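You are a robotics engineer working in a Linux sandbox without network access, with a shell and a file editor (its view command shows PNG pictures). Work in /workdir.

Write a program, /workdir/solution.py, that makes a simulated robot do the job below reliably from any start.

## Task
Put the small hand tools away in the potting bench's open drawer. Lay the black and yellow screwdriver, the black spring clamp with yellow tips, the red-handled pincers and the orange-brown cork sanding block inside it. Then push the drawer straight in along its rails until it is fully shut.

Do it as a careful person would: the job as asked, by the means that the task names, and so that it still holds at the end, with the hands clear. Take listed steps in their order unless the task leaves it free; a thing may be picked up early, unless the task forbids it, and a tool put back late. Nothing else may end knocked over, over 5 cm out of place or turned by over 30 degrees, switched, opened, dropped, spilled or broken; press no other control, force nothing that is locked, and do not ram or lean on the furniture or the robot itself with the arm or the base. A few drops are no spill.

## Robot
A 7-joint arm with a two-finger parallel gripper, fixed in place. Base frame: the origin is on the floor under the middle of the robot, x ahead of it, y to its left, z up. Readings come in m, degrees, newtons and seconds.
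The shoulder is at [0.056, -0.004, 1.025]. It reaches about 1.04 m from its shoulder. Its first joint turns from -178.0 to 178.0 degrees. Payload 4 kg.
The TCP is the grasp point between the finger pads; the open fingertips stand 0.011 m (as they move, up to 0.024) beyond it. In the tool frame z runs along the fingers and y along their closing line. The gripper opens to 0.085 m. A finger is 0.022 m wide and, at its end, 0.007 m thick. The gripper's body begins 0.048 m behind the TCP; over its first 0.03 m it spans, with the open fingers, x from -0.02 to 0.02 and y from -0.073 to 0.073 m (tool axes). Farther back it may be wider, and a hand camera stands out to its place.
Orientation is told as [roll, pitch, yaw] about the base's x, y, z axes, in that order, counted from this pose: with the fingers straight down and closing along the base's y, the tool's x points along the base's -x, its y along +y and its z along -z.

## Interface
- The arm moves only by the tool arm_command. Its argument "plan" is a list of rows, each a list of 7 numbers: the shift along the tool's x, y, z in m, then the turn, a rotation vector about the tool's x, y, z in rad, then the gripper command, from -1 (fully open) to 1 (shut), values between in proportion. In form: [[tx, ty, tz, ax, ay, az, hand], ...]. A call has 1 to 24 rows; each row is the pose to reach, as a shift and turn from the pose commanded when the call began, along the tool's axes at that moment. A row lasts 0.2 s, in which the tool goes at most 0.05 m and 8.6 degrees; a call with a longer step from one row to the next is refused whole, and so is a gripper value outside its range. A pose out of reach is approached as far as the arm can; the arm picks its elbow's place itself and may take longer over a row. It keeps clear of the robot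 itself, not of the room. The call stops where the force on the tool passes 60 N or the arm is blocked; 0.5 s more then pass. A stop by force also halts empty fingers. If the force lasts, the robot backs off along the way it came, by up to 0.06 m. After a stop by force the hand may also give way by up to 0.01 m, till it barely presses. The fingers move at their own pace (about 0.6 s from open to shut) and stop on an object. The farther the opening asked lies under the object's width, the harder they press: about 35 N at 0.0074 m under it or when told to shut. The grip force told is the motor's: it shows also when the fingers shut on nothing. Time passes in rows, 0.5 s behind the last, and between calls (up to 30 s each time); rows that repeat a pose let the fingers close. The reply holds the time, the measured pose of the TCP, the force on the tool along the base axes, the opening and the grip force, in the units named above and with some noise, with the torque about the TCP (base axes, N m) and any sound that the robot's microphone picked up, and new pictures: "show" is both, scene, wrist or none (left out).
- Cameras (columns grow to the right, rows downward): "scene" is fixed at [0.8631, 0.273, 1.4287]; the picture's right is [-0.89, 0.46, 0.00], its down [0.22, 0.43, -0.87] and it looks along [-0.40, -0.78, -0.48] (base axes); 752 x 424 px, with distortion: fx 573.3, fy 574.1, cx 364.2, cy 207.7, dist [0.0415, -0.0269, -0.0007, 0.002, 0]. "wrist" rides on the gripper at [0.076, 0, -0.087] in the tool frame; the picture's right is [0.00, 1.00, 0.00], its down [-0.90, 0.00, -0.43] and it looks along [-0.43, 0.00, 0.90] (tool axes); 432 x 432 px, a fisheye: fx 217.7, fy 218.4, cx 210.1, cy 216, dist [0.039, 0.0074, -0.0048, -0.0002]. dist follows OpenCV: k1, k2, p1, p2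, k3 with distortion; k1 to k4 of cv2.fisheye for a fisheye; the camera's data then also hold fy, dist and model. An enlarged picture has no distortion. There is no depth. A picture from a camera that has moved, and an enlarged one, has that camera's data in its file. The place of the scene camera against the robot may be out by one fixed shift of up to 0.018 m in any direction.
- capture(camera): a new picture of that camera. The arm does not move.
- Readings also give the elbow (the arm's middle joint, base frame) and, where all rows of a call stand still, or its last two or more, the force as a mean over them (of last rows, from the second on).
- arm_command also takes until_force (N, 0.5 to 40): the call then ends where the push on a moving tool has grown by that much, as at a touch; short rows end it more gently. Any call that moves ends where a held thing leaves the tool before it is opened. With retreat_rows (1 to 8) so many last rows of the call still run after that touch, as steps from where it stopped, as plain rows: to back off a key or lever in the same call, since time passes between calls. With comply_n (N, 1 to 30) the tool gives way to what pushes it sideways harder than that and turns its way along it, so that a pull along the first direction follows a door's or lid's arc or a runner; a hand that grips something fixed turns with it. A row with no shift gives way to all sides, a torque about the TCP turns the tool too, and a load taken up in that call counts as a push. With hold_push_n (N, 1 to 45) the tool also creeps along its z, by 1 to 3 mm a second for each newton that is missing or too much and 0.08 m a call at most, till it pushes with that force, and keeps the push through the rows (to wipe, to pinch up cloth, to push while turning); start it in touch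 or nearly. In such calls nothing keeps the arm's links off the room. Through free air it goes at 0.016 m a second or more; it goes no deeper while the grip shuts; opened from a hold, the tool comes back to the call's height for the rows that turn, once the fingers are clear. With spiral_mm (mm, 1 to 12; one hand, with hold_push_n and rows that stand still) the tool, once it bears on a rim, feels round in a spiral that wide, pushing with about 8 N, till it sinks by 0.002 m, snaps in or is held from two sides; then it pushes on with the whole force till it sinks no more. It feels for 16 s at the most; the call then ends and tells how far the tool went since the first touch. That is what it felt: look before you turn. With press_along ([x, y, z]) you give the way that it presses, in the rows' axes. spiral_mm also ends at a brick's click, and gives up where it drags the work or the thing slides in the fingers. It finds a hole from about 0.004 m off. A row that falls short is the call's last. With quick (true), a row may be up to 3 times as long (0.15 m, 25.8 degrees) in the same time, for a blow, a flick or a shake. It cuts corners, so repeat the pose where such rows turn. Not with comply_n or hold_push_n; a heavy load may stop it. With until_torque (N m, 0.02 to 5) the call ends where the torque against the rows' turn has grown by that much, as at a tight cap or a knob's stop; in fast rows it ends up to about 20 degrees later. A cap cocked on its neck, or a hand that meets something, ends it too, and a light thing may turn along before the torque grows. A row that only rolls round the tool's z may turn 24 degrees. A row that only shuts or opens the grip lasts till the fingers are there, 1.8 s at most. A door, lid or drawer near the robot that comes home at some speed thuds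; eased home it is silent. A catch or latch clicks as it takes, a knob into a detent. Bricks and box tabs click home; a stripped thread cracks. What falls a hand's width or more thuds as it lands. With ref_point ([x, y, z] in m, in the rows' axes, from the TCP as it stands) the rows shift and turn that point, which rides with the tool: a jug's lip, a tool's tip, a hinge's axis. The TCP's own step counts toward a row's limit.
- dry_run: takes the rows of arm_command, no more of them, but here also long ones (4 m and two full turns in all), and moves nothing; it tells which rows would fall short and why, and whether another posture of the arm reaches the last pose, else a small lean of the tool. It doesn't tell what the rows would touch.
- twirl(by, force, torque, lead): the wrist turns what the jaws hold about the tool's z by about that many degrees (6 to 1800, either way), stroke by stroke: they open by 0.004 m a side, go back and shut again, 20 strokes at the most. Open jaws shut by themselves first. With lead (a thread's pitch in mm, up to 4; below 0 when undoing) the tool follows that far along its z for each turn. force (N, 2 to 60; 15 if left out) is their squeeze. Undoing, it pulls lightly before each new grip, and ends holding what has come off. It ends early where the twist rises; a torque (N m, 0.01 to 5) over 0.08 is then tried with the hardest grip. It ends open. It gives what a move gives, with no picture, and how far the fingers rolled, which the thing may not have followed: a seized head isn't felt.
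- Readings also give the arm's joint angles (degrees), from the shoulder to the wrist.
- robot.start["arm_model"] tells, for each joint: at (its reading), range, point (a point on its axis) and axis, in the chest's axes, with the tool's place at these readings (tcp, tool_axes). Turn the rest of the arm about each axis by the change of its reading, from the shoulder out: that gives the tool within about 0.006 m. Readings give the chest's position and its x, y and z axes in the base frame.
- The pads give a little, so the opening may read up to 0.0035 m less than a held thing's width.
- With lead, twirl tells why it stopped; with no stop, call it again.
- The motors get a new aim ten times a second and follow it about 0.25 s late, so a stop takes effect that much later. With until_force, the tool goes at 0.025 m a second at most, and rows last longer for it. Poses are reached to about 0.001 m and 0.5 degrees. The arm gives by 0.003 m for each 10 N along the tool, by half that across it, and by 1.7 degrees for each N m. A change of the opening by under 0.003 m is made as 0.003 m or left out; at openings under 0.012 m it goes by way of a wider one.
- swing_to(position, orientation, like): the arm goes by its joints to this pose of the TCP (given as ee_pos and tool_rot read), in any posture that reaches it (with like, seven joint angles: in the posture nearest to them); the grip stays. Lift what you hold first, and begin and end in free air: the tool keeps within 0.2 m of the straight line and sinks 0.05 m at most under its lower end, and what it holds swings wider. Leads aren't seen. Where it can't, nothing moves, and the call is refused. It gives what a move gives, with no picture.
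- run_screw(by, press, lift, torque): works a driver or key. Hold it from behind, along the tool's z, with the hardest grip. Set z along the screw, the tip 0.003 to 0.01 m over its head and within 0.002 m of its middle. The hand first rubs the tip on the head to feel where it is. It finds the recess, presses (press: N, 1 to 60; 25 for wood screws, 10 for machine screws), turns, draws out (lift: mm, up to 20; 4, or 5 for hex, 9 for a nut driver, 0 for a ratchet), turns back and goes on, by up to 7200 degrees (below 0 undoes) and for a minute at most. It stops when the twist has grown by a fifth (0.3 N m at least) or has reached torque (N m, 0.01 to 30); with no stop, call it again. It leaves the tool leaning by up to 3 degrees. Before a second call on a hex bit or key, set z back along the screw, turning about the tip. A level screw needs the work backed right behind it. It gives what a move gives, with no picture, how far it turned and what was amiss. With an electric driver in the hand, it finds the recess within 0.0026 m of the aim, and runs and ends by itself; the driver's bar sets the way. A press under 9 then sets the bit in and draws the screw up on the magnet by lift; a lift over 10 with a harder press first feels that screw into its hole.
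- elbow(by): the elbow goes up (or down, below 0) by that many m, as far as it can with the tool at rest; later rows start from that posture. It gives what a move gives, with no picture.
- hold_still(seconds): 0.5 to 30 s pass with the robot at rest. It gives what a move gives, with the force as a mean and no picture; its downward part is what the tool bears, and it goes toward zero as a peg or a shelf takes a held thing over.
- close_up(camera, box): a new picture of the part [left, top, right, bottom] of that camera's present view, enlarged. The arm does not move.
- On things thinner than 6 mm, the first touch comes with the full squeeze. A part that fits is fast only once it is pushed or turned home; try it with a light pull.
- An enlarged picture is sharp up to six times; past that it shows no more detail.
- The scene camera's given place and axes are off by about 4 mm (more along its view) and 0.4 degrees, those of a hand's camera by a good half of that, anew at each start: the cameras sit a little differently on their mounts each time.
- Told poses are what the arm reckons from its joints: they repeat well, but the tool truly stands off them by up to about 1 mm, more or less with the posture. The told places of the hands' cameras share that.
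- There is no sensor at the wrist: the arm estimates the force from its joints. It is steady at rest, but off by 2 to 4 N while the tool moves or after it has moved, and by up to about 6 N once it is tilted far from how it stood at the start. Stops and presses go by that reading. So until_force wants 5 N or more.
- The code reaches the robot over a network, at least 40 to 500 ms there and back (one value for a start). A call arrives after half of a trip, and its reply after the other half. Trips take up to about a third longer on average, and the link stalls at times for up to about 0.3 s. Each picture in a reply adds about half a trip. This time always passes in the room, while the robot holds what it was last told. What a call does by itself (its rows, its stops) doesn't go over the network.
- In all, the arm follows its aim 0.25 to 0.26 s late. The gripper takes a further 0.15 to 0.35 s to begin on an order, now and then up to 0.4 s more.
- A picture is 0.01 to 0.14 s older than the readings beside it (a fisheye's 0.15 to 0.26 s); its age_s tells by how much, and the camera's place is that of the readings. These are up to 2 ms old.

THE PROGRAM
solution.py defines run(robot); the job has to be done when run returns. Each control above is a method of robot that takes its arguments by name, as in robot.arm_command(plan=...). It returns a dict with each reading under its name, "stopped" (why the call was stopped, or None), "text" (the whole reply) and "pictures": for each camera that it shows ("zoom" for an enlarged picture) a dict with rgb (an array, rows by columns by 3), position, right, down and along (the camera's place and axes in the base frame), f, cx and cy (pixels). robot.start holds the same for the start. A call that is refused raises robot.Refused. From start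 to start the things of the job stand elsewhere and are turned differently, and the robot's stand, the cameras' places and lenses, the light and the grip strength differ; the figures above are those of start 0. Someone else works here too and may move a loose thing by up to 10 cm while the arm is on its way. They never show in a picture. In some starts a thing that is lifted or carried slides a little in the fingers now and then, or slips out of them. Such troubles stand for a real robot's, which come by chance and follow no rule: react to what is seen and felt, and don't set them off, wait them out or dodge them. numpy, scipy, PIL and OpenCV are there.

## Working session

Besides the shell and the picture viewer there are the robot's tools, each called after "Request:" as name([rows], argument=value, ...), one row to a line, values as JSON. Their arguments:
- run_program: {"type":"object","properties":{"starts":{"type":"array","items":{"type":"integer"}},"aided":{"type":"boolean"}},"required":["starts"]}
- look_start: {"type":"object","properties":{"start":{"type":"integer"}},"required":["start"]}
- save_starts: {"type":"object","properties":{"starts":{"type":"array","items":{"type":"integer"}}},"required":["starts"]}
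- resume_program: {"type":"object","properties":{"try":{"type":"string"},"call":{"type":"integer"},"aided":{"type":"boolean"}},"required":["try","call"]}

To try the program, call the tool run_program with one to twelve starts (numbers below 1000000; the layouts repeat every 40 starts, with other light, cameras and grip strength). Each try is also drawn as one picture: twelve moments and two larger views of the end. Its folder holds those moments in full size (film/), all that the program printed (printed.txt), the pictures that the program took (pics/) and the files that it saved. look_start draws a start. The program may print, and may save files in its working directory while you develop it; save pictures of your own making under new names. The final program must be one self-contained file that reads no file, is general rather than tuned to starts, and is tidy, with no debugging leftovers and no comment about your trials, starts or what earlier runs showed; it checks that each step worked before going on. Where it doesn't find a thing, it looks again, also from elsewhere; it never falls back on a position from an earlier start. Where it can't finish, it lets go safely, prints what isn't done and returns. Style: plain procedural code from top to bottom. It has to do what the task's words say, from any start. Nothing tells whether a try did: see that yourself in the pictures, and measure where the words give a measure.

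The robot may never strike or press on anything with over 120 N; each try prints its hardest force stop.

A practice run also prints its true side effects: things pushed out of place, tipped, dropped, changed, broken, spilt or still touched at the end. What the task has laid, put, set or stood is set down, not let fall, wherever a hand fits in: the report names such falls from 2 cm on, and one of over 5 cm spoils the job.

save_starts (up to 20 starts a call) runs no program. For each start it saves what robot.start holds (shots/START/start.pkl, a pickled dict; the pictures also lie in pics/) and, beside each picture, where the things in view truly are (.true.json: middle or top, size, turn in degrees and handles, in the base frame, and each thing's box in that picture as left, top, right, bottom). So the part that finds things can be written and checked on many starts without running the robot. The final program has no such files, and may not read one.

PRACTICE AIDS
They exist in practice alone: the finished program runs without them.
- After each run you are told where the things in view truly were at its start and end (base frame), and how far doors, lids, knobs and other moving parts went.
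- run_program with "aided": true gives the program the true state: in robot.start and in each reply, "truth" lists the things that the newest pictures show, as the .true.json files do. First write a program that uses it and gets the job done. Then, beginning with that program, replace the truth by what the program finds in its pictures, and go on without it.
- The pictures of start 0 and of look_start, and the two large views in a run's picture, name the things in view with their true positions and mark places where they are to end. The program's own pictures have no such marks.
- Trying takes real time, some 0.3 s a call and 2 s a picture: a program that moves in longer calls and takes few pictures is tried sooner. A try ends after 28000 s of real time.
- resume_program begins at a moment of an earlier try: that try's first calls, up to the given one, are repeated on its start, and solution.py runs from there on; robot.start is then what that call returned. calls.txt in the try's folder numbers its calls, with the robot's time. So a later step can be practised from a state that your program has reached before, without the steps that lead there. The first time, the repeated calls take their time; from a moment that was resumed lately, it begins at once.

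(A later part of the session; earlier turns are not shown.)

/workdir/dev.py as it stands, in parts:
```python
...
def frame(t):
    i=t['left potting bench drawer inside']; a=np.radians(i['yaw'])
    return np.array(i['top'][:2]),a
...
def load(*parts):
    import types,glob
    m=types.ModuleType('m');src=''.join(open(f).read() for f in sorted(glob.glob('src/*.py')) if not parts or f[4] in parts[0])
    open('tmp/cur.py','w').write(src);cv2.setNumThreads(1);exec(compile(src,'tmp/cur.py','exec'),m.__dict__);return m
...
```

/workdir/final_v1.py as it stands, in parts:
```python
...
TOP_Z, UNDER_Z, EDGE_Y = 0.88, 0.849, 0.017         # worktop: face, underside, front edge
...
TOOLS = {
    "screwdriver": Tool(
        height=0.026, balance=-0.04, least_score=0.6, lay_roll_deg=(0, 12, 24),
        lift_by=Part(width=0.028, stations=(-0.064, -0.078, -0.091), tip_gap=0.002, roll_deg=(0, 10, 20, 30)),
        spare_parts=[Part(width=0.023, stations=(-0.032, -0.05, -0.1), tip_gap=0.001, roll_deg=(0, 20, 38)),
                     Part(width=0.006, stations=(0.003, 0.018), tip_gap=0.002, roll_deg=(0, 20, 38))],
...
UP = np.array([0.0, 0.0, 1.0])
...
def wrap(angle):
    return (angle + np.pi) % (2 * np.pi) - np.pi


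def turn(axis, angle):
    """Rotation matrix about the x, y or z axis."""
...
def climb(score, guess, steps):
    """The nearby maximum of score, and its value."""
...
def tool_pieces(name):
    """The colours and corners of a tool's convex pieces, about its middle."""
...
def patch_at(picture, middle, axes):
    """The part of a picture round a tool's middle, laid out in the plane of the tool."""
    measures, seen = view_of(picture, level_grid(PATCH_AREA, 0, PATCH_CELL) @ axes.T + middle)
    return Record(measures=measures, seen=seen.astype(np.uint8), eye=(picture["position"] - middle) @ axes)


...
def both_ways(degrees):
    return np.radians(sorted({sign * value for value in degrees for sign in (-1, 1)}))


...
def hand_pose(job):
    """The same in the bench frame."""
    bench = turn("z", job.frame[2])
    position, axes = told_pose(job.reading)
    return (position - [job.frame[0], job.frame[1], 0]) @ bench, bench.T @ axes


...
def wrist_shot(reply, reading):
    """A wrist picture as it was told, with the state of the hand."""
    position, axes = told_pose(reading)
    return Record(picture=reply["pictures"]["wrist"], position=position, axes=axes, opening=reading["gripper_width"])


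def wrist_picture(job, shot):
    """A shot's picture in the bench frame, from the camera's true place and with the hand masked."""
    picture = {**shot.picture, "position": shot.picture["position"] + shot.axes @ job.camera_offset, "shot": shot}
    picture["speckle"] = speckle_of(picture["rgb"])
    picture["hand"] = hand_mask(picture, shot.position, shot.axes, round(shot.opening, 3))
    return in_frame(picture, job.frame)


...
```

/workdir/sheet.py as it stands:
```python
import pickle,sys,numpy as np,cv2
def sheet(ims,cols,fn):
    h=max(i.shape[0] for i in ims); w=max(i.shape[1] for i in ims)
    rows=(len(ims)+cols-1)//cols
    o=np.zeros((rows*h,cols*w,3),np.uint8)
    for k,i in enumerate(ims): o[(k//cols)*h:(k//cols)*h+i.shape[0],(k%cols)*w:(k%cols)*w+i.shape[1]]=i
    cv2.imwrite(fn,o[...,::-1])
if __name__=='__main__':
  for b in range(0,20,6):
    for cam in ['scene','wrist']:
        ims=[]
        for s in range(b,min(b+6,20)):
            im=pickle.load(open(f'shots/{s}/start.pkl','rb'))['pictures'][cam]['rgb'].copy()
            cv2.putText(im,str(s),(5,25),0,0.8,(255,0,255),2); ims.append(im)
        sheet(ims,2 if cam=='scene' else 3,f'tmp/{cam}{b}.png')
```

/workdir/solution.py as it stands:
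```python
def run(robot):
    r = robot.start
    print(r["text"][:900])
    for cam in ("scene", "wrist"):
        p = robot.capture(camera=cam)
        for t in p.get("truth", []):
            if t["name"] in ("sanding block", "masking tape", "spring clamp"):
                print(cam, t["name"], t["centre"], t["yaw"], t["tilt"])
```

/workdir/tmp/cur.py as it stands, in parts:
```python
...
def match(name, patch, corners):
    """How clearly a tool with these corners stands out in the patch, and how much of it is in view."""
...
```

View /workdir/tmp/o.png

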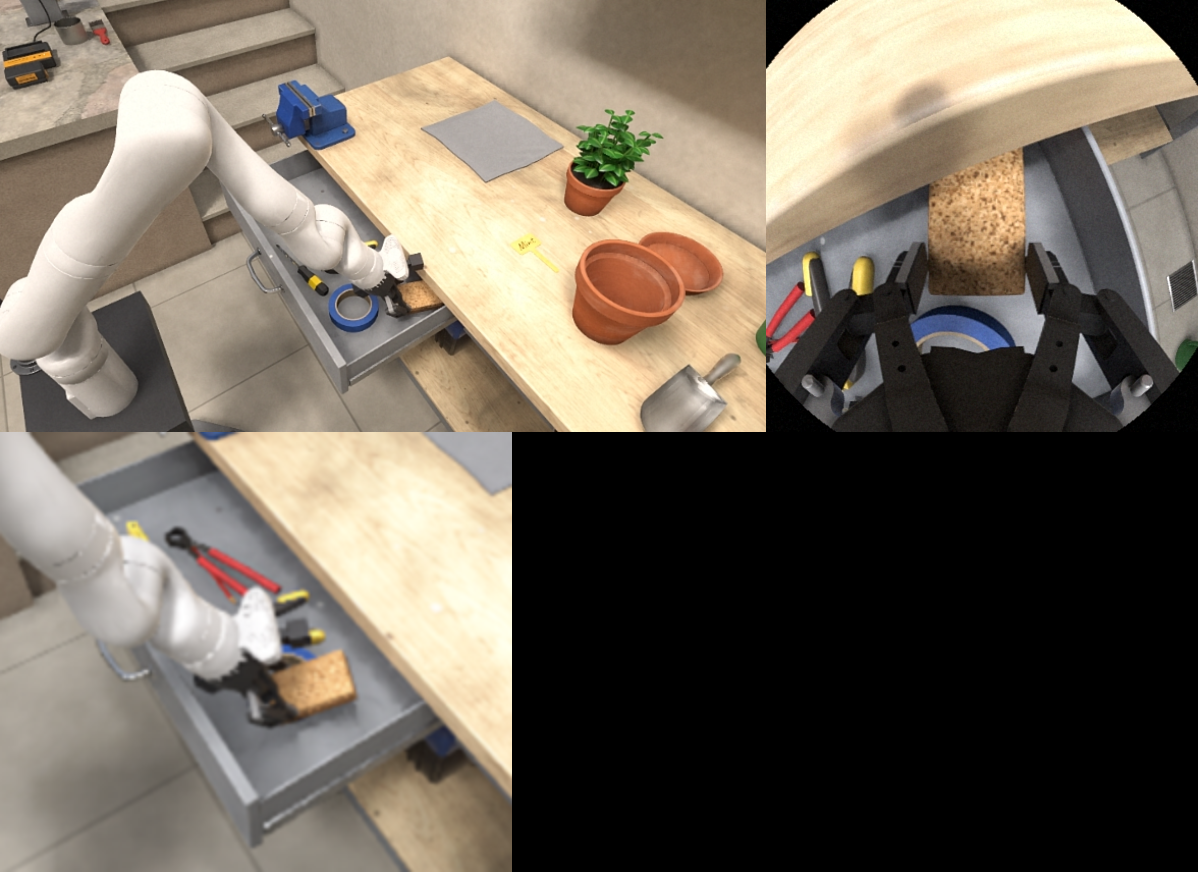

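Request:
resume_program(try="runs/029_start35", call=96, aided=true)

```text
start 35: the program ran to its end; ended at 309 s after 2 calls; force stops 0; side effects: sanding block is still touched; picture: runs/031_start35/film.png
truly, at the start (base frame, m): cross-head screwdriver middle [0.8, 0.1, 0.893], turned 0.0 degrees; left potting bench drawer inside top [0.662, 0.079, 0.727], turned -90.0 degrees; spring clamp middle [0.833, 0.027, 0.892], turned 170.0 degrees; pincers middle [0.701, -0.315, 0.887], turned 83.0 degrees; sanding block middle [0.737, 0.232, 0.895], turned -153.0 degrees; left potting bench drawer middle [0.565, 0.079, 0.759], slid to 0.3 (shut 0.0, open 0.385)
truly, at the end (base frame, m): cross-head screwdriver middle [0.502, 0.074, 0.74], turned 100.0 degrees; left potting bench drawer inside top [0.662, 0.079, 0.727], turned -90.0 degrees; spring clamp middle [0.608, 0.005, 0.739], turned 160.0 degrees; pincers middle [0.614, 0.171, 0.74], turned 109.0 degrees; sanding block middle [0.738, 0.232, 0.922], turned -153.0 degrees; left potting bench drawer middle [0.565, 0.079, 0.759], slid to 0.3 (shut 0.0, open 0.385); vice jaw middle [0.683, 0.37, 0.95], slid to 0.0 (shut 0.0, open 0.08); vice screw bar middle [0.608, 0.37, 0.926], turned to 0.0 degrees (shut 0.0, open 200.0); pincers handle middle [0.631, 0.17, 0.738], turned to 0.0 degrees (shut 0.0, open 35.0); pencil middle [0.603, 0.179, 0.731], turned -90.0 degrees; folding rule middle [0.534, 0.199, 0.744], turned -90.0 degrees; masking tape middle [0.554, -0.091, 0.739], turned -90.0 degrees; rag middle [1.099, 0.079, 0.883], its own corners [[0.964, 0.217, 0.883], [0.96, -0.047, 0.884], [1.227, -0.054, 0.883], [1.23, 0.21, 0.884]], 100% lying open
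truly, parts that move: left potting bench drawer slides from 0 (shut) to 385 (open) mm: 300 at the start, 300 to 300 on the way, 300 at the end; vice screw bar turns from 0 (shut) to 200 (open) degrees: 0 at the start, 0 to 0 on the way, 0 at the end; vice jaw slides from 0 (shut) to 80 (open) mm: 0 at the start, 0 to 0 on the way, 0 at the end; pincers handle turns from 0 (shut) to 35 (open) degrees: 0 at the start, 0 to 0 on the way, 0 at the end; right potting bench drawer slides from 0 (shut) to 385 (open) mm: 0 at the start, 0 to 0 on the way, 0 at the end
clock: 309.0
ee_pos: [0.7065, 0.2154, 0.9602]
tool_rot: [-0.1, 29.8, -153.1]
ft_force: [-0.3, 1.8, -0.3]
moment: [-0.16, -0.21, -0.09]
gripper_width: 0.062
grasp_force: 41.6
joint angles: [12.3, 36.2, -6.0, 79.8, -3.2, 34.9, 12.8]
elbow: [0.303, 0.048, 1.3651]
joints allow a turn about the tool's z of: [230.0, -200.0]
chest position: [0.0001, -0.0001, 1.0247]
chest axes: [[1.0, 0.0, 0.0], [0.0, 1.0, 0.0], [0.0, 0.0, 1.0]]
scene spring clamp [0.608, 0.005, 0.739] 160.0 2
scene sanding block [0.738, 0.232, 0.922] -153.0 6
scene masking tape [0.554, -0.091, 0.739] -90.0 0
wrist spring clamp [0.608, 0.005, 0.739] 160.0 2
wrist sanding block [0.738, 0.232, 0.922] -153.0 6
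wrist masking tape [0.554, -0.091, 0.739] -90.0 0
```

Request:
resume_program(try="runs/029_start37", call=97, aided=true)

```text
start 37: the program ran to its end; ended at 372 s after 2 calls; force stops 0; side effects: bench drawer1 is still touched; picture: runs/032_start37/film.png
truly, at the start (base frame, m): cross-head screwdriver middle [0.859, 0.012, 0.893], turned -52.0 degrees; left potting bench drawer inside top [0.662, 0.079, 0.727], turned -90.0 degrees; spring clamp middle [0.736, -0.029, 0.892], turned -85.0 degrees; pincers middle [0.833, -0.169, 0.887], turned 7.0 degrees; sanding block middle [0.85, 0.181, 0.895], turned -158.0 degrees; left potting bench drawer middle [0.565, 0.079, 0.759], slid to 0.3 (shut 0.0, open 0.385)
truly, at the end (base frame, m): left potting bench drawer middle [0.865, 0.079, 0.759], slid to -0.0 (shut 0.0, open 0.385); vice screw bar middle [0.608, 0.37, 0.926], turned to 0.0 degrees (shut 0.0, open 200.0); vice jaw middle [0.683, 0.37, 0.95], slid to 0.0 (shut 0.0, open 0.08); plant label middle [0.9, -0.27, 0.881], turned 0.0 degrees; rag middle [1.099, 0.079, 0.883], its own corners [[0.964, 0.217, 0.883], [0.96, -0.047, 0.884], [1.227, -0.054, 0.883], [1.23, 0.21, 0.884]], 100% lying open
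truly, parts that move: left potting bench drawer slides from 0 (shut) to 385 (open) mm: 300 at the start, -0 to 300 on the way, -0 at the end; vice screw bar turns from 0 (shut) to 200 (open) degrees: 0 at the start, 0 to 0 on the way, 0 at the end; vice jaw slides from 0 (shut) to 80 (open) mm: 0 at the start, 0 to 0 on the way, 0 at the end; pincers handle turns from 0 (shut) to 35 (open) degrees: 0 at the start, 0 to 0 on the way, 0 at the end; right potting bench drawer slides from 0 (shut) to 385 (open) mm: 0 at the start, 0 to 0 on the way, 0 at the end
clock: 371.2
ee_pos: [0.6791, 0.0789, 0.77]
tool_rot: [0.3, 37.8, -179.7]
ft_force: [-12.6, 2.1, 0.5]
moment: [0.01, 0.16, 0.08]
gripper_width: 0.02
grasp_force: 0.8
joint angles: [13.0, 48.4, 4.0, 108.8, -16.2, -14.8, 5.9]
elbow: [0.368, 0.0661, 1.3036]
joints allow a turn about the tool's z of: [310.0, -330.0]
chest position: [-0.0002, -0.0002, 1.0248]
chest axes: [[1.0, 0.0, 0.0002], [0.0, 1.0, 0.0], [-0.0002, 0.0, 1.0]]
heard: click
scene spring clamp [0.947, 0.14, 0.742] -160.0 4
scene masking tape [0.855, -0.091, 0.739] -90.0 0
```

```bash
cd /workdir && python3 - <<'EOF'
import glob,re,numpy as np
out=[];n=0
for f in sorted(glob.glob('runs/0*/log.txt')):
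    first=None
    for l in open(f):
        if '# pick_up' in l: first=None
        m=re.search(r'# held ([a-z ]+) \[(.*)\] tilt (\d+)',l)
        if m:
            v=np.array(m[2].split(),float)
            if first is None: first=(v,int(m[3]));n+=1;done=False; 
            if (np.linalg.norm(v-first[0])>4) and not done: out.append((f.split('/')[1],m[1],v-first[0],first[1],m[3]));done=True
print(n)
for o in out: print(o)
print('first tilts')
for f in sorted(glob.glob('runs/0*/log.txt')):
    L=open(f).read().split('\n')
    for i,l in enumerate(L):
        if '# pick_up' in l and 'True' in l:
            for k in L[i+1:i+3]:
                m=re.search(r'# held ([a-z ]+) \[(.*)\] tilt (\d+)',k)
                if m and int(m[3])>3 and not re.match('runs/02[45]',f): print(f.split('/')[1],k)
EOF
grep -h push_on runs/026*/log.txt runs/023*/log.txt | awk 'NR%3==0' | cut -c1-230
```

```text
266
('011_start9', 'pincers', array([-54., -15.,  65.]), 24, '67')
('012_start10', 'screwdriver', array([  5.,   1., -23.]), 1, '28')
('012_start10', 'sanding block', array([-3.,  0.,  4.]), 0, '9')
('012_start11', 'screwdriver', array([  2.,   0., -29.]), 1, '50')
('012_start11', 'spring clamp', array([-1., -1.,  4.]), 1, '12')
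('012_start12', 'screwdriver', array([ 13.,   1., -22.]), 0, '24')
('012_start14', 'screwdriver', array([-2.,  2.,  4.]), 60, '59')
('012_start49', 'screwdriver', array([ -3.,  -1., -49.]), 1, '52')
('012_start49', 'screwdriver', array([ -4.,  -1., -49.]), 60, '61')
('012_start49', 'screwdriver', array([ -5.,   0., -52.]), 60, '71')
('019_start20', 'sanding block', array([-1.,  2., 38.]), 0, '61')
('020_start11', 'spring clamp', array([ 0., -1.,  4.]), 1, '9')
('021_start15', 'spring clamp', array([1., 1., 4.]), 1, '4')
('021_start15', 'sanding block', array([-2.,  0.,  5.]), 0, '12')
('021_start19', 'pincers', array([-5.,  0.,  0.]), 0, '7')
('021_start23', 'pincers', array([6., 0., 1.]), 0, '2')
('022_start16', 'pincers', array([-4., -1.,  2.]), 0, '1')
('022_start17', 'sanding block', array([-4.,  1.,  3.]), 0, '9')
('022_start22', 'sanding block', array([-3.,  0.,  4.]), 0, '10')
('023_start41', 'spring clamp', array([4., 0., 2.]), 1, '4')
('023_start41', 'pincers', array([-5.,  0.,  0.]), 0, '4')
('023_start41', 'sanding block', array([-40.,   0.,  24.]), 0, '58')
('023_start42', 'spring clamp', array([-7.,  2.,  3.]), 1, '13')
('023_start44', 'spring clamp', array([ 1., -1.,  4.]), 1, '12')
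('023_start44', 'sanding block', array([0., 1., 4.]), 0, '17')
('023_start48', 'pincers', array([ 4.,  1., -1.]), 1, '18')
('024_start96', 'pincers', array([-8.,  2.,  1.]), 0, '9')
('026_start16', 'pincers', array([-4., -1.,  1.]), 0, '2')
('026_start49', 'spring clamp', array([-1., -4.,  0.]), 1, '1')
('026_start60', 'sanding block', array([0., 1., 4.]), 11, '17')
first tilts
011_start9    # held pincers [-0.  5. 32.] tilt 24
012_start14    # held screwdriver [74.  1. 48.] tilt 60
012_start49    # held screwdriver [65. -2. 40.] tilt 60
012_start49    # held screwdriver [64. -2. 40.] tilt 60
012_start49    # held screwdriver [75. -2. 47.] tilt 178
020_start11    # held screwdriver [45.  1. 48.] tilt 180
021_start23    # held screwdriver [67. -1. 36.] tilt 13
022_start16    # held screwdriver [-58.  -1. -17.] tilt 60
023_start41    # held sanding block [ 9.  0. 18.] tilt 180
023_start44    # held screwdriver [80.  2. 12.] tilt 60
023_start45    # held sanding block [ 4. -0. 26.] tilt 6
026_start16    # held screwdriver [-59.   1. -16.] tilt 120
026_start42    # held screwdriver [53.  0. 22.] tilt 58
026_start60    # held sanding block [-17.   0.  18.] tilt 11
132 393.7 straight<push_on<shut_drawer [ -1.5  14.  774.5] F [0.3, -0.3, -0.2] w 0.0204 0.0 [-49  48  -4 108  -3 -14   6] !! heard: click stopped in row 19: the force on the tool changed by as much as was asked; the commanded pose
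114 395.2 straight<push_on<shut_drawer [  0.1  14.8 776. ] F [-0.8, 1.8, 1.4] w 0.0195 0.2 [ 12  48   2 111 -17 -17   8] !! heard: click stopped in row 19: the force on the tool changed by as much as was asked; the commanded pose 
151 487.0 straight<push_on<shut_drawer [  0.2  16.3 775.4] F [0.7, -1.8, -2.8] w 0.0201 0.1 [ 83  52  40 118  40 -28 -64] !! heard: click stopped in row 19: the force on the tool changed by as much as was asked; the commanded pose
117 385.6 straight<push_on<shut_drawer [  0.4  16.  774.1] F [-0.9, -1.1, 0.5] w 0.0203 0.1 [ 33  47 -11 117  -9 -22  17] !! heard: click stopped in row 19: the force on the tool changed by as much as was asked; the commanded pose
117 402.3 straight<push_on<shut_drawer [ -0.8  17.  772.4] F [-1.8, -0.1, -1.2] w 0.02 0.1 [ 72  50  18 105   8 -10 -29] !! heard: click stopped in row 19: the force on the tool changed by as much as was asked; the commanded pose 
99 322.1 straight<push_on<shut_drawer [ -0.1  13.3 774.4] F [0.3, -1.9, -1.4] w 0.02 0.0 [-29  57 -39 107  -5  -1  61] !! heard: click stopped in row 19: the force on the tool changed by as much as was asked; the commanded pose no
113 358.8 straight<push_on<shut_drawer [  0.4  13.9 775.5] F [-1.4, 1.7, -0.6] w 0.02 0.1 [ 34  49  31 121  26 -26 -47] !! heard: click stopped in row 19: the force on the tool changed by as much as was asked; the commanded pose n
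120 427.2 straight<push_on<shut_drawer [  1.9  15.8 773.8] F [-0.6, -2.2, 0.2] w 0.0198 0.6 [ 30  48 -15 117 -16 -23  25] !! heard: click stopped in row 19: the force on the tool changed by as much as was asked; the commanded pose
148 494.8 straight<push_on<shut_drawer [ -0.   15.2 774.4] F [-3.3, -2.9, 0.9] w 0.0205 0.2 [  9  51  -1 100 -34 -11  26] !! heard: click stopped in row 19: the force on the tool changed by as much as was asked; the commanded pose
102 318.3 straight<push_on<shut_drawer [ -1.   16.5 774.7] F [1.2, -2.9, -1.5] w 0.0195 0.1 [  33   52  -32  116  134   34 -130] !! heard: click stopped in row 19: the force on the tool changed by as much as was asked; the command
117 368.9 straight<push_on<shut_drawer [  0.7  14.3 776.1] F [0.1, -3.2, -4.2] w 0.0205 0.4 [ 90  51  32 112  22 -14 -54] !! heard: click stopped in row 19: the force on the tool changed by as much as was asked; the commanded pose
141 466.1 straight<push_on<shut_drawer [ -1.5  14.5 776. ] F [-1.4, -1.3, -2.0] w 0.0196 0.1 [ 89  50  29 112  14 -14 -46] !! heard: click stops so far: 1 stopped in row 19: the force on the tool changed by as much as was asked; t
101 327.6 straight<push_on<shut_drawer [ -1.3  14.3 775.5] F [-1.1, 1.9, -6.0] w 0.0199 0.1 [-23  49  16 107  14 -13 -30] !! heard: click stopped in row 19: the force on the tool changed by as much as was asked; the commanded pose
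141 439.3 straight<push_on<shut_drawer [  0.   16.5 772.9] F [-2.2, 1.5, -2.5] w 0.02 0.1 [-10  54  36 107  48 -20 -72] !! heard: click stopped in row 19: the force on the tool changed by as much as was asked; the commanded pose n
108 346.6 straight<push_on<shut_drawer [ -0.9  14.5 776. ] F [-3.1, -1.9, -1.4] w 0.0205 0.1 [-42  46   7 118  13 -24 -14] !! heard: click stopped in row 19: the force on the tool changed by as much as was asked; the commanded pos
123 390.9 straight<push_on<shut_drawer [ -0.3  15.9 775.3] F [-0.6, 2.4, -0.1] w 0.0202 0.1 [ 30  48 -16 117 -17 -23  26] !! heard: click stopped in row 19: the force on the tool changed by as much as was asked; the commanded pose
115 338.1 straight<push_on<shut_drawer [ -0.4  15.8 775.2] F [-1.7, -0.7, -2.0] w 0.0205 0.0 [ 71  48  22 117  17 -21 -34] !! heard: click stopped in row 19: the force on the tool changed by as much as was asked; the commanded pos
106 385.0 straight<push_on<shut_drawer [  0.5  16.5 774.1] F [-1.1, -1.8, -0.2] w 0.0201 0.6 [ 41  46   1 117   9 -22  -5] !! heard: click stopped in row 19: the force on the tool changed by as much as was asked; the commanded pos
```

```bash
cd /workdir && cp final_v1.py solution.py && cat dev.py | head -60; ls -d runs/0*/log.pkl | wc -l; du -sh runs; grep -h "stops so far" runs/02[36]*/log.txt | head -2 | cut -c1-300; grep -l "stops so far" runs/02*/log.txt
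```

```text
import pickle,json,numpy as np,cv2
from sheet import sheet
def truth(s):
    t={}
    for c in ['scene','wrist']:
        for x in json.load(open(f'shots/{s}/pics/000_{c}.true.json'))['things']: t.setdefault(x['name'],x)
    return t
def start(s): return pickle.load(open(f'shots/{s}/start.pkl','rb'))
def frame(t):
    i=t['left potting bench drawer inside']; a=np.radians(i['yaw'])
    return np.array(i['top'][:2]),a
def R2(a): return np.array([[np.cos(a),-np.sin(a)],[np.sin(a),np.cos(a)]])
def tob(fr,p): return (np.array(p)[...,:2]-fr[0])@R2(fr[1])
def project(p,P):
    d=np.asarray(P,float)-np.asarray(p['position'])
    x=d@np.asarray(p['right']);y=d@np.asarray(p['down']);z=d@np.asarray(p['along'])
    k=p.get('dist')
    if p.get('model')=='fisheye':
        r=np.hypot(x,y)+1e-12;th=np.arctan2(r,z);t2=th*th
        s=th*(1+t2*(k[0]+t2*(k[1]+t2*(k[2]+t2*k[3]))))/r;x=x*s;y=y*s
    else:
        z=np.maximum(z,1e-3);x=x/z;y=y/z
        if k is not None:
            r2=np.minimum(x*x+y*y,2);s=1+r2*(k[0]+r2*(k[1]+r2*k[4]))
            x,y=x*s+2*k[2]*x*y+k[3]*(r2+2*x*x),y*s+k[2]*(r2+2*y*y)+2*k[3]*x*y
    return np.stack([p['cx']+p['f']*x,p['cy']+p.get('fy',p['f'])*y],-1)
def ortho(p,fr,z,u0,u1,v0,v1,res):
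    u,v=np.meshgrid(np.arange(u0,u1,res),np.arange(v1,v0,-res))
    xy=np.stack([u,v],-1)@R2(fr[1]).T+fr[0]
    m=project(p,np.dstack([xy,np.full(u.shape,z)])).astype(np.float32)
    return cv2.remap(p['rgb'],m[...,0],m[...,1],cv2.INTER_CUBIC)
def grid(im,u0,u1,v0,v1,res,step=0.05):
    im=im.copy();o=im.copy()
    for u in np.arange(np.ceil(u0/step)*step,u1,step):
        x=int(round((u-u0)/res));cv2.line(o,(x,0),(x,9999),(0,255,255),1);cv2.putText(im,f'{u*100:.0f}',(x+2,12),0,0.4,(255,0,255),1)
    for v in np.arange(np.ceil(v0/step)*step,v1,step):
        y=int(round((v1-v)/res));cv2.line(o,(0,y),(9999,y),(0,255,255),1);cv2.putText(im,f'{v*100:.0f}',(2,y-2),0,0.4,(255,0,255),1)
    return cv2.addWeighted(im,0.7,o,0.3,0)
def loadpic(fn):
    p=json.load(open(fn.replace('.png','.json')));p['rgb']=cv2.imread(fn)[...,::-1].copy()
    for k in ['position','right','down','along']: p[k]=np.array(p[k])
    return p
def plane(p,o,e1,e2,u0,u1,v0,v1,res):
    u,v=np.meshgrid(np.arange(u0,u1,res),np.arange(v1,v0,-res))
    m=project(p,np.asarray(o)+u[...,None]*e1+v[...,None]*e2).astype(np.float32)
    return cv2.remap(p['rgb'],m[...,0],m[...,1],cv2.INTER_CUBIC)
def inbench(p,fr):
    M=np.eye(3);M[:2,:2]=R2(fr[1]);q=dict(p)
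    q['position']=(np.asarray(p['position'])-np.r_[fr[0],0])@M
    for k in ['right','down','along']: q[k]=np.asarray(p[k])@M
    return q
def wire(im,p,b,sc=1,col=(255,0,0)):
    import itertools
    C=np.array(list(itertools.product(b[0:2],b[2:4],b[4:6])))
    for i in range(8):
        for j in [1,2,4]:
            if not i&j:
                q=(project(p,np.linspace(C[i],C[i|j],30))+0.5)*sc-0.5
                cv2.polylines(im,[np.round(q*8).astype(np.int32)],False,col,1,cv2.LINE_AA,3)
NAMES={'screwdriver':('cross-head screwdriver',0),'spring clamp':('spring clamp',-0.0215),'pincers':('pincers',-0.005),'sanding block':('sanding block',0)}
72
3.4G	runs
59 220.1 straight<lay_down:spring clamp<stow:spring clamp [-137.7 -115.3  931.2] F [0.6, -1.5, -0.1] w 0.056 23.8 [ 97  24  12 108  25  23 -64] !! stops so far: 1 stopped in row 3: the arm was blocked (arm near the robot's body); the commanded pose is now the measured one
60 221.2 straight<rise_clear<stow:spring clamp [-137.8 -115.8  970. ] F [1.1, -1.2, 0.5] w 0.056 23.5 [ 95  21  10 105  23  29 -61] !! stops so far: 1
runs/023_start44/log.txt
```

```bash
cd /workdir && cat > tmp/heldset.py <<'EOF'
import pickle,glob,re,numpy as np
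exec(open('final_v1.py').read())
N={'screwdriver':('cross-head screwdriver',0),'spring clamp':('spring clamp',-0.0215),'pincers':('pincers',-0.005),'sanding block':('sanding block',0)}
out=[]
for f in sorted(glob.glob('runs/0*/log.pkl')):
    if int(f[5:8])<19: continue
    txt=open(f.replace('pkl','txt')).read()
    cams=re.findall(r'cam \[(.*)\]',txt)
    if not cams or '# held' not in txt: continue
    cam=np.array(cams[-1].split(),float)/1000
    pos={int(m[0]):np.array(m[1].split(),float)/1000 for m in re.findall(r'^(\d+) [\d.]+ [^\[]*\[([^\]]*)\] F',txt,re.M)}
    L=pickle.load(open(f,'rb'));hold=None
    for i,e in enumerate(L):
        if not e['who'] or not e['who'][0].startswith('_held'): continue
        name=e['who'][0].split(':')[1];stage=e['who'][1].split(':')[0]
        job=Record(frame=e['frame'],camera_offset=cam,reading=e['reading'])
        p,a=hand_pose(job)
        def true(e):
            t=e['truth'][N[name][0]];y=wrap(np.radians(t['yaw'])-job.frame[2])
            c=(np.array(t['centre'])-[*job.frame[:2],0])@turn('z',job.frame[2])
            return c,y,t['tilt']
        if stage=='stow':
            c,y,t=true(L[i-1]);hold=None
            if c[2]<0.87 or e['n']-2 not in pos: continue
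            R=turn('z',y);mid=c+R@[0,N[name][1],0];mid[2]=TOP_Z+TOOLS[name].height/2
            # the fingers centre and align the tool
            yv=a[:,1]*[1,1,0];yv/=np.linalg.norm(yv);yv*=np.sign(yv@R[:,1]);R=np.c_[np.cross(yv,UP),yv,UP]
            off=(pos[e['n']-2]-mid)@R;off[1]=0
            hold=(off,R.T@a)
        if hold is None or e['reading']['gripper_width']<0.003: continue
        ax=a@hold[1].T;mid=p-ax@hold[0]
        c,y,t=true(e)
        d=(c+ax@[0,N[name][1],0]-mid)@ax
        pic=wrist_picture(job,wrist_shot(e,e['reading']));pic.pop('shot');pic['speckle']=pic['speckle'].astype(np.float16)
        out.append(dict(run=f.split('/')[1],n=e['n'],name=name,stage=stage,pic=pic,p=p,a=a,hold=hold,d=d,tilt=t,exp=np.degrees(np.arccos(min(ax[2,2],1))),fresh=N[name][0] in e['fresh']))
print(len(out));pickle.dump(out,open('tmp/held.pkl','wb'))
for o in out:
    if np.abs(o['d'][2])>0.005 or (o['name']!='screwdriver' and abs(min(o['tilt'],180-o['tilt'])-o['exp'])>5): print(o['run'],o['n'],o['name'],o['stage'],(o['d']*1000).round(),o['tilt'],round(o['exp']),o['fresh'])
EOF
python3 - < tmp/heldset.py
```

```text
552
019_start20 18 sanding block stow [-1. -0. -8.] 1 0 True
021_start15 105 sanding block lay_down [-2. -0. -5.] 12 8 True
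021_start15 111 sanding block lay_down [-1. -0. -6.] 11 7 True
021_start15 114 sanding block lay_down [-0.  0. -5.] 12 8 True
021_start15 120 sanding block lay_down [-1. -0. -5.] 17 16 True
023_start41 99 sanding block lay_down [-22.  -0. -42.] 58 8 True
023_start41 103 sanding block lay_down [-22.  -1. -45.] 63 16 True
023_start41 107 sanding block lay_down [-23.  -1. -45.] 62 16 True
023_start42 43 spring clamp lay_down [-6. -0. -5.] 13 7 True
023_start42 46 spring clamp lay_down [-6. -0. -5.] 13 7 True
023_start45 83 sanding block stow [-0. -0. -6.] 6 0 True
023_start45 85 sanding block lay_down [-0. -0. -6.] 6 0 True
023_start45 88 sanding block lay_down [-0.  0. -5.] 6 0 True
024_start104 157 sanding block stow [   7.   -0. -155.] 178 0 True
024_start104 159 sanding block lay_down [   9.    1. -154.] 178 0 True
024_start104 162 sanding block lay_down [   8.    1. -155.] 176 0 True
026_start16 96 sanding block stow [-0. -1. -6.] 1 0 True
026_start16 98 sanding block lay_down [-1. -0. -6.] 1 0 True
026_start16 101 sanding block set_down [ 1.  0. -6.] 1 0 True
026_start60 92 sanding block stow [ -2.  -0. -11.] 11 0 True
026_start60 95 sanding block lay_down [ -1.   0. -10.] 19 16 True
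026_start60 98 sanding block set_down [ -2.   0. -10.] 19 16 True
026_start60 104 sanding block lay_down [ -2.  -1. -15.] 17 8 True
026_start60 107 sanding block set_down [ -1.  -0. -14.] 17 8 True
```

```bash
cd /workdir && cat > tmp/sag.py <<'EOF'
import pickle,glob,re,numpy as np,time
exec(open('final_v1.py').read())
np.set_printoptions(precision=2,suppress=True,linewidth=200)
def sag_of(name, picture, position, axes, hold):
    tool_axes = axes @ hold[1].T
    patch = patch_at(picture, position - tool_axes @ hold[0], tool_axes)
    corners = tool_pieces(name)[1]
    pivot = hold[0] + 0.015 * hold[1][:, 2]
    def moved(t): return (corners - pivot) @ turn("y", t[2]).T + pivot + [t[0], t[3], -t[1]]
    def likeness(t): return match(name, patch, moved(t))[0]
    trials=[np.array([0,s,w,0]) for s in (0,0.007,0.014,0.021) for w in both_ways((0,12,25,42,60))]
    t0=max(trials,key=likeness)
    fit,score=climb(likeness,t0,(0.004,0.004,0.1,0.002))
    f0,s0=climb(lambda t:likeness([t[0],0,0,t[1]]),np.zeros(2),(0.004,0.002))
    low=lambda c:(c@tool_axes[2]).min()
    return low(corners)-low(moved(fit)),score,s0,fit,match(name,patch,corners)[1]
D=pickle.load(open('tmp/held.pkl','rb'));res=[]
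t=time.time()
for o in D:
    if o['stage']=='set_down' or abs(o['d'][2])>0.1: continue
    o['pic']['speckle']=o['pic']['speckle'].astype(np.float32)
    r=sag_of(o['name'],o['pic'],o['p'],o['a'],o['hold']);res.append((o,r))
print(time.time()-t,len(res))
for n in TOOLS:
    R=[(o,r) for o,r in res if o['name']==n]
    print(n,len(R),'sag pct',np.percentile([r[0]*1000 for o,r in R],[0,10,50,90,100]),'s0',np.percentile([r[2] for o,r in R],[0,10,50]),'gain',np.percentile([r[1]-r[2] for o,r in R],[50,90,100]),'shown',np.percentile([r[4] for o,r in R],[0,10,50]))
    for o,r in R:
        if (r[0]>0.010 and r[1]-r[2]>0.02) or o['d'][2]<-0.005: print('   ',o['run'],o['n'],o['stage'],(o['d']*1000).round(),o['tilt'],round(o['exp']),'sag %.0f sc %.2f s0 %.2f'%(r[0]*1000,r[1],r[2]),(r[3]*[1000,1000,57,1000]).round(),'%.2f'%r[4])
EOF
python3 - < tmp/sag.py
```

```text
115.43621134757996 513
screwdriver 125 sag pct [-11.78  -3.61   3.32  37.54 150.9 ] s0 [0.23 0.4  0.61] gain [0.01 0.09 0.23] shown [0.07 0.23 0.34]
    020_start11 30 lay_down [ 0.  2. -0.] 168 12 sag 24 sc 0.55 s0 0.49 [  6. -27.  24.  -1.] 0.35
    020_start12 20 stow [0. 7. 1.] 0 0 sag 151 sc 0.63 s0 0.54 [ 0. -2. 68. -1.] 0.23
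    020_start12 22 lay_down [ 0.  7. -1.] 12 12 sag 141 sc 0.62 s0 0.43 [-1. -7. 67.  1.] 0.24
    020_start12 25 lay_down [ 1.  7. -1.] 12 12 sag 144 sc 0.62 s0 0.40 [-1. -6. 68. -1.] 0.23
    020_start9 20 lay_down [-0.  1. -0.] 4 12 sag 38 sc 0.52 s0 0.34 [  6.   8. -57.  -0.] 0.27
    020_start9 23 lay_down [-0.  1. -0.] 4 12 sag 33 sc 0.47 s0 0.40 [  3.  19. -23.  -1.] 0.27
    021_start15 30 lay_down [-0. -0.  2.] 3 12 sag 36 sc 0.42 s0 0.27 [  4.  20. -26.   0.] 0.30
    021_start15 33 lay_down [0. 0. 2.] 3 12 sag 34 sc 0.40 s0 0.31 [  6.  18. -26.  -0.] 0.30
    022_start17 20 lay_down [-0. -0. -0.] 34 24 sag 27 sc 0.55 s0 0.51 [  8.  11. -28.  -2.] 0.27
    022_start17 23 lay_down [-1. -1. -0.] 34 24 sag 41 sc 0.60 s0 0.37 [  1.  14. -61.   2.] 0.28
    022_start21 119 stow [-0. -1.  0.] 0 0 sag 120 sc 0.51 s0 0.47 [ 2. -5. 49. -5.] 0.09
    022_start22 43 stow [-0.  1. -0.] 1 0 sag 134 sc 0.59 s0 0.43 [  6. -10.  59.   0.] 0.08
    022_start22 45 lay_down [ 0.  1. -0.] 11 12 sag 60 sc 0.38 s0 0.29 [ -7. -32.  34.   0.] 0.08
    023_start41 20 lay_down [-0.  3. -0.] 11 12 sag 18 sc 0.65 s0 0.61 [-5. -5. 13.  3.] 0.29
    023_start50 20 lay_down [-1.  0. -1.] 4 0 sag 20 sc 0.48 s0 0.44 [  3. -11.  16.  -0.] 0.33
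    024_start82 20 lay_down [ 1.  2. -1.] 12 13 sag 48 sc 0.65 s0 0.43 [ 14. -48.  44.  -3.] 0.32
    025_start82 20 lay_down [ 1.  3. -1.] 12 12 sag 49 sc 0.57 s0 0.43 [ 19. -24.  34.  -3.] 0.33
    026_start52 20 stow [ 1.  7. -1.] 1 0 sag 141 sc 0.62 s0 0.58 [-2.  2. 64.  0.] 0.20
    026_start52 22 lay_down [ 1.  8. -0.] 23 24 sag 35 sc 0.44 s0 0.41 [-1. -1. 18.  2.] 0.20
spring clamp 127 sag pct [-1.52 -0.12  1.88 36.24 99.56] s0 [0.24 0.38 0.56] gain [0.01 0.05 0.2 ] shown [0.2  0.36 0.78]
    020_start11 54 lay_down [-2. -0. -4.] 9 7 sag 95 sc 0.49 s0 0.34 [ 12.   9. -65.  -1.] 0.64
    020_start12 54 lay_down [-1. -1. -3.] 3 0 sag 88 sc 0.50 s0 0.33 [  4.   2. -64.  -0.] 0.68
    020_start9 41 lay_down [-0.  3. -0.] 1 0 sag 13 sc 0.57 s0 0.52 [-2. -0. -9.  2.] 0.40
    020_start9 44 lay_down [-0.  3.  1.] 2 0 sag 11 sc 0.41 s0 0.38 [-3.  0. -8.  2.] 0.39
    021_start0 52 stow [ 1.  1. -0.] 1 0 sag 36 sc 0.64 s0 0.57 [ -0.   1. -21.  -1.] 0.31
    021_start0 54 lay_down [ 1.  1. -0.] 6 7 sag 28 sc 0.45 s0 0.41 [ -0.   2. -15.  -0.] 0.31
    021_start15 63 lay_down [-3.  2. -3.] 4 7 sag 100 sc 0.46 s0 0.38 [  7.  17. -65.  -2.] 0.69
    021_start19 51 stow [-1.  0.  0.] 1 0 sag 11 sc 0.53 s0 0.49 [ 3. -2. -9. -1.] 0.42
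    021_start19 53 lay_down [-0. -1.  0.] 1 0 sag 18 sc 0.63 s0 0.52 [  1.   1. -11.  -1.] 0.42
    021_start19 56 lay_down [-0. -1. -0.] 1 0 sag 23 sc 0.50 s0 0.40 [  3.   0. -14.  -1.] 0.42
    022_start17 39 stow [-0.  0.  1.] 1 0 sag 13 sc 0.61 s0 0.58 [-1.  2. -7. -1.] 0.36
    022_start18 74 lay_down [-1. -1. -0.] 6 7 sag 13 sc 0.50 s0 0.46 [ 0.  1. -8. -1.] 0.38
    022_start24 59 lay_down [-1. -1. -0.] 8 8 sag 90 sc 0.43 s0 0.33 [ 10.   2. -64.   0.] 0.58
    022_start27 39 stow [-0.  1.  1.] 1 0 sag 19 sc 0.59 s0 0.54 [-0.  6. -8. -1.] 0.38
    022_start27 41 lay_down [ 0. -1.  0.] 12 13 sag 18 sc 0.57 s0 0.53 [  4.   1. -10.  -0.] 0.38
    022_start27 44 lay_down [ 0. -1.  0.] 12 13 sag 20 sc 0.44 s0 0.39 [ 0.  7. -9. -1.] 0.38
    023_start41 60 lay_down [-3. -1.  0.] 4 0 sag 94 sc 0.54 s0 0.34 [  8.   6. -65.   1.] 0.71
    023_start42 43 lay_down [-6. -0. -5.] 13 7 sag 35 sc 0.59 s0 0.46 [ -6.   6. -17.   0.] 0.38
    023_start42 46 lay_down [-6. -0. -5.] 13 7 sag 37 sc 0.53 s0 0.43 [ -5.   2. -21.  -0.] 0.38
    023_start45 39 stow [-0.  1.  0.] 1 0 sag 34 sc 0.61 s0 0.56 [ -1.  -2. -21.   2.] 0.34
    023_start45 41 lay_down [-2.  1. -2.] 2 0 sag 17 sc 0.55 s0 0.50 [-0.  3. -9.  1.] 0.34
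    023_start48 46 lay_down [ 0.  1. -1.] 8 7 sag 11 sc 0.40 s0 0.37 [-6. -2. -8. -1.] 0.66
    023_start60 42 lay_down [-1. -1.  0.] 1 0 sag 13 sc 0.63 s0 0.56 [ 0.  1. -8. -2.] 0.39
    023_start60 45 lay_down [-0. -1.  0.] 1 0 sag 17 sc 0.53 s0 0.49 [ 0.  2. -9. -2.] 0.39
    024_start82 52 stow [0. 2. 0.] 1 0 sag 29 sc 0.48 s0 0.44 [  0.  -3. -19.  -0.] 0.32
    024_start85 44 stow [0. 1. 0.] 1 0 sag 38 sc 0.60 s0 0.56 [ -1.  -0. -23.   1.] 0.36
    025_start82 68 stow [-0.  1.  1.] 1 0 sag 15 sc 0.63 s0 0.61 [-0.  4. -7. -0.] 0.36
    025_start85 66 stow [1. 2. 0.] 1 0 sag 39 sc 0.59 s0 0.55 [ -1.   0. -24.   1.] 0.36
    026_start42 69 lay_down [2. 0. 0.] 2 0 sag 15 sc 0.54 s0 0.48 [-1.  7. -5.  0.] 0.39
    026_start60 41 lay_down [-1. -2.  0.] 2 0 sag 14 sc 0.54 s0 0.51 [ 4. -0. -9. -2.] 0.40
pincers 125 sag pct [  0.03   1.29   3.5   19.28 102.1 ] s0 [0.33 0.58 0.76] gain [0.01 0.03 0.12] shown [0.41 0.55 0.58]
    020_start11 77 lay_down [ 0. -2.  1.] 18 18 sag 99 sc 0.48 s0 0.40 [  9.   9. -65.   1.] 0.55
    021_start19 86 lay_down [-4. -1. -3.] 7 9 sag 34 sc 0.61 s0 0.59 [  1.   9. -13.   0.] 0.41
    021_start19 92 lay_down [-6. -1. -4.] 22 19 sag 20 sc 0.54 s0 0.48 [ 1. 20. -0.  1.] 0.56
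    021_start19 95 lay_down [-6. -2. -4.] 22 18 sag 78 sc 0.45 s0 0.33 [ 2. 23. 40.  1.] 0.56
    022_start16 102 lay_down [-3. -1. -4.] 1 1 sag 11 sc 0.70 s0 0.65 [ 2. 10. -1.  2.] 0.57
    022_start21 70 lay_down [-1. -1. -0.] 9 9 sag 12 sc 0.61 s0 0.58 [ 2.  7. -3.  1.] 0.58
    022_start24 91 lay_down [-1. -2.  0.] 18 18 sag 102 sc 0.46 s0 0.38 [ 13.  11. -71.   1.] 0.56
    023_start60 70 stow [-0. -1. -1.] 0 0 sag 16 sc 0.72 s0 0.69 [ 0.  6. -5. -0.] 0.64
    024_start96 118 lay_down [-12.  -1.  -2.] 10 9 sag 35 sc 0.54 s0 0.49 [-12.   8. -15.   0.] 0.58
sanding block 136 sag pct [ 1.    3.76 10.1  30.95 74.15] s0 [0.39 0.54 0.78] gain [0.02 0.08 0.4 ] shown [0.07 0.25 0.47]
    019_start20 18 stow [-1. -0. -8.] 1 0 sag 17 sc 0.80 s0 0.76 [-0. 14. -4. -0.] 0.40
    020_start11 93 stow [-1.  0.  0.] 0 0 sag 15 sc 0.78 s0 0.76 [ -0.   2. -11.   0.] 0.35
    020_start11 95 lay_down [-0. -0. -0.] 1 0 sag 20 sc 0.75 s0 0.72 [  2.  -2. -19.   1.] 0.35
    020_start12 106 stow [-1. -0. -0.] 0 0 sag 11 sc 0.77 s0 0.75 [ 1.  3.  6. -0.] 0.35
    020_start12 108 lay_down [-0. -0. -2.] 2 0 sag 24 sc 0.76 s0 0.71 [ 0.  0. 20.  1.] 0.35
    020_start12 111 lay_down [ 0. -0. -2.] 2 0 sag 15 sc 0.75 s0 0.72 [ 0. -2. 14.  0.] 0.35
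    020_start14 139 lay_down [ 0. -1. -1.] 8 8 sag 21 sc 0.84 s0 0.80 [  2.  15. -12.  -1.] 0.59
    020_start14 142 lay_down [ 0. -1. -1.] 8 8 sag 19 sc 0.60 s0 0.57 [ 1.  4. 11. -1.] 0.13
    020_start9 99 lay_down [-1.  2. -4.] 4 0 sag 33 sc 0.68 s0 0.40 [  2. -16. -61.  -1.] 0.07
    021_start15 102 lay_down [-2. -1. -3.] 9 8 sag 15 sc 0.87 s0 0.80 [-2. 12.  6. -1.] 0.62
    021_start15 105 lay_down [-2. -0. -5.] 12 8 sag 16 sc 0.74 s0 0.71 [-1. 16. -0. -0.] 0.22
    021_start15 111 lay_down [-1. -0. -6.] 11 7 sag 14 sc 0.86 s0 0.75 [-1. 14.  2.  0.] 0.62
    021_start15 114 lay_down [-0.  0. -5.] 12 8 sag 14 sc 0.70 s0 0.67 [ 0. 14.  0.  0.] 0.20
    021_start15 120 lay_down [-1. -0. -5.] 17 16 sag 16 sc 0.87 s0 0.75 [-0. 16.  3. -1.] 0.62
    021_start15 123 lay_down [-1. -0. -5.] 17 16 sag 25 sc 0.70 s0 0.67 [-0. 20. 14. -1.] 0.18
    021_start19 125 lay_down [ 1. -0. -3.] 2 0 sag 11 sc 0.74 s0 0.72 [-1.  8.  4.  0.] 0.48
    021_start19 128 lay_down [ 1. -0. -2.] 2 0 sag 11 sc 0.67 s0 0.64 [-2. 10. -1. -2.] 0.48
    021_start26 99 lay_down [-0. -1. -0.] 0 0 sag 14 sc 0.85 s0 0.82 [-1. 11.  9. -1.] 0.64
    021_start6 101 stow [ 0.  0. -0.] 0 0 sag 32 sc 0.78 s0 0.76 [-0. -0. 28.  0.] 0.34
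    022_start17 85 lay_down [ 0. -1. -4.] 9 8 sag 13 sc 0.83 s0 0.79 [ 2. 12. -2. -0.] 0.51
    022_start17 88 lay_down [ 0. -1. -5.] 9 8 sag 36 sc 0.72 s0 0.53 [  6. -13.  55.   0.] 0.12
    022_start18 95 lay_down [1. 0. 0.] 0 0 sag 38 sc 0.70 s0 0.41 [  1. -14.  61.  -0.] 0.07
    022_start22 128 lay_down [ 0. -1. -2.] 9 8 sag 16 sc 0.85 s0 0.78 [ 0. 13. -6. -1.] 0.62
    022_start22 131 lay_down [ 1. -0. -4.] 10 8 sag 22 sc 0.75 s0 0.71 [ 1.  2. 15. -0.] 0.24
    022_start24 109 lay_down [-2. -1.  0.] 0 0 sag 11 sc 0.77 s0 0.75 [ 1.  7.  4. -0.] 0.40
    022_start27 88 lay_down [-1. -1.  0.] 0 0 sag 40 sc 0.67 s0 0.46 [ -7.  -8. -59.   2.] 0.10
    023_start41 99 lay_down [-22.  -0. -42.] 58 8 sag 74 sc 0.81 s0 0.42 [-3.  8. 67.  1.] 0.64
    023_start41 103 lay_down [-22.  -1. -45.] 63 16 sag 70 sc 0.78 s0 0.43 [-4.  7. 71.  4.] 0.64
    023_start41 107 lay_down [-23.  -1. -45.] 62 16 sag 70 sc 0.80 s0 0.40 [-3.  6. 71.  6.] 0.64
    023_start44 122 stow [ 1. -0. -0.] 0 0 sag 11 sc 0.73 s0 0.68 [ 10.  -6. -14.   0.] 0.34
    023_start44 124 lay_down [-1. -1. -4.] 17 16 sag 13 sc 0.78 s0 0.71 [-2.  3. -9.  1.] 0.37
    023_start44 127 lay_down [ 0. -1. -4.] 17 16 sag 10 sc 0.81 s0 0.76 [-0.  1. -9.  2.] 0.37
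    023_start45 83 stow [-0. -0. -6.] 6 0 sag 15 sc 0.82 s0 0.80 [ -2.   2. -12.  -1.] 0.50
    023_start45 85 lay_down [-0. -0. -6.] 6 0 sag 21 sc 0.81 s0 0.78 [-1. 16.  7. -0.] 0.50
    023_start45 88 lay_down [-0.  0. -5.] 6 0 sag 33 sc 0.71 s0 0.43 [ -1. -17. -62.  -0.] 0.08
    023_start47 128 lay_down [ 1. -0. -0.] 0 0 sag 39 sc 0.70 s0 0.39 [ -0. -14.  65.  -2.] 0.07
    023_start48 95 lay_down [ 1.  0. -3.] 4 0 sag 11 sc 0.78 s0 0.75 [-1.  4.  6.  0.] 0.47
    023_start50 107 lay_down [-1.  0. -0.] 8 8 sag 19 sc 0.86 s0 0.83 [-1. 14. 11.  2.] 0.63
    023_start50 110 lay_down [-0. -1.  1.] 8 8 sag 19 sc 0.74 s0 0.71 [ 0. 15. 11.  0.] 0.25
    023_start53 102 lay_down [-2.  1. -0.] 0 0 sag 38 sc 0.65 s0 0.48 [ 7. -9. 54.  3.] 0.12
    023_start60 88 stow [-0. -0. -2.] 2 0 sag 12 sc 0.83 s0 0.80 [-0. 11. -1. -0.] 0.48
    023_start60 90 lay_down [ 1. -0. -1.] 8 8 sag 10 sc 0.80 s0 0.77 [ 1. 10. -0.  1.] 0.48
    026_start16 96 stow [-0. -1. -6.] 1 0 sag 19 sc 0.79 s0 0.76 [ 0. 13.  6.  0.] 0.42
    026_start16 98 lay_down [-1. -0. -6.] 1 0 sag 19 sc 0.82 s0 0.77 [-3. 14.  6. -1.] 0.42
    026_start42 135 lay_down [-2. -0.  1.] 8 8 sag 14 sc 0.82 s0 0.80 [-2.  9.  8. -1.] 0.50
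    026_start46 99 stow [ 0. -1.  1.] 0 0 sag 27 sc 0.78 s0 0.76 [-0. -0. 23. -0.] 0.34
    026_start46 101 lay_down [ 0. -0. -0.] 0 0 sag 34 sc 0.77 s0 0.74 [ 0. -1. 30. -1.] 0.34
    026_start60 92 stow [ -2.  -0. -11.] 11 0 sag 28 sc 0.81 s0 0.72 [ -3.  12. -13.   0.] 0.35
    026_start60 95 lay_down [ -1.   0. -10.] 19 16 sag 27 sc 0.54 s0 0.48 [ -1.   6. -19.  -1.] 0.35
    026_start60 104 lay_down [ -2.  -1. -15.] 17 8 sag 33 sc 0.64 s0 0.51 [ -2.  10. -21.  -0.] 0.35
```

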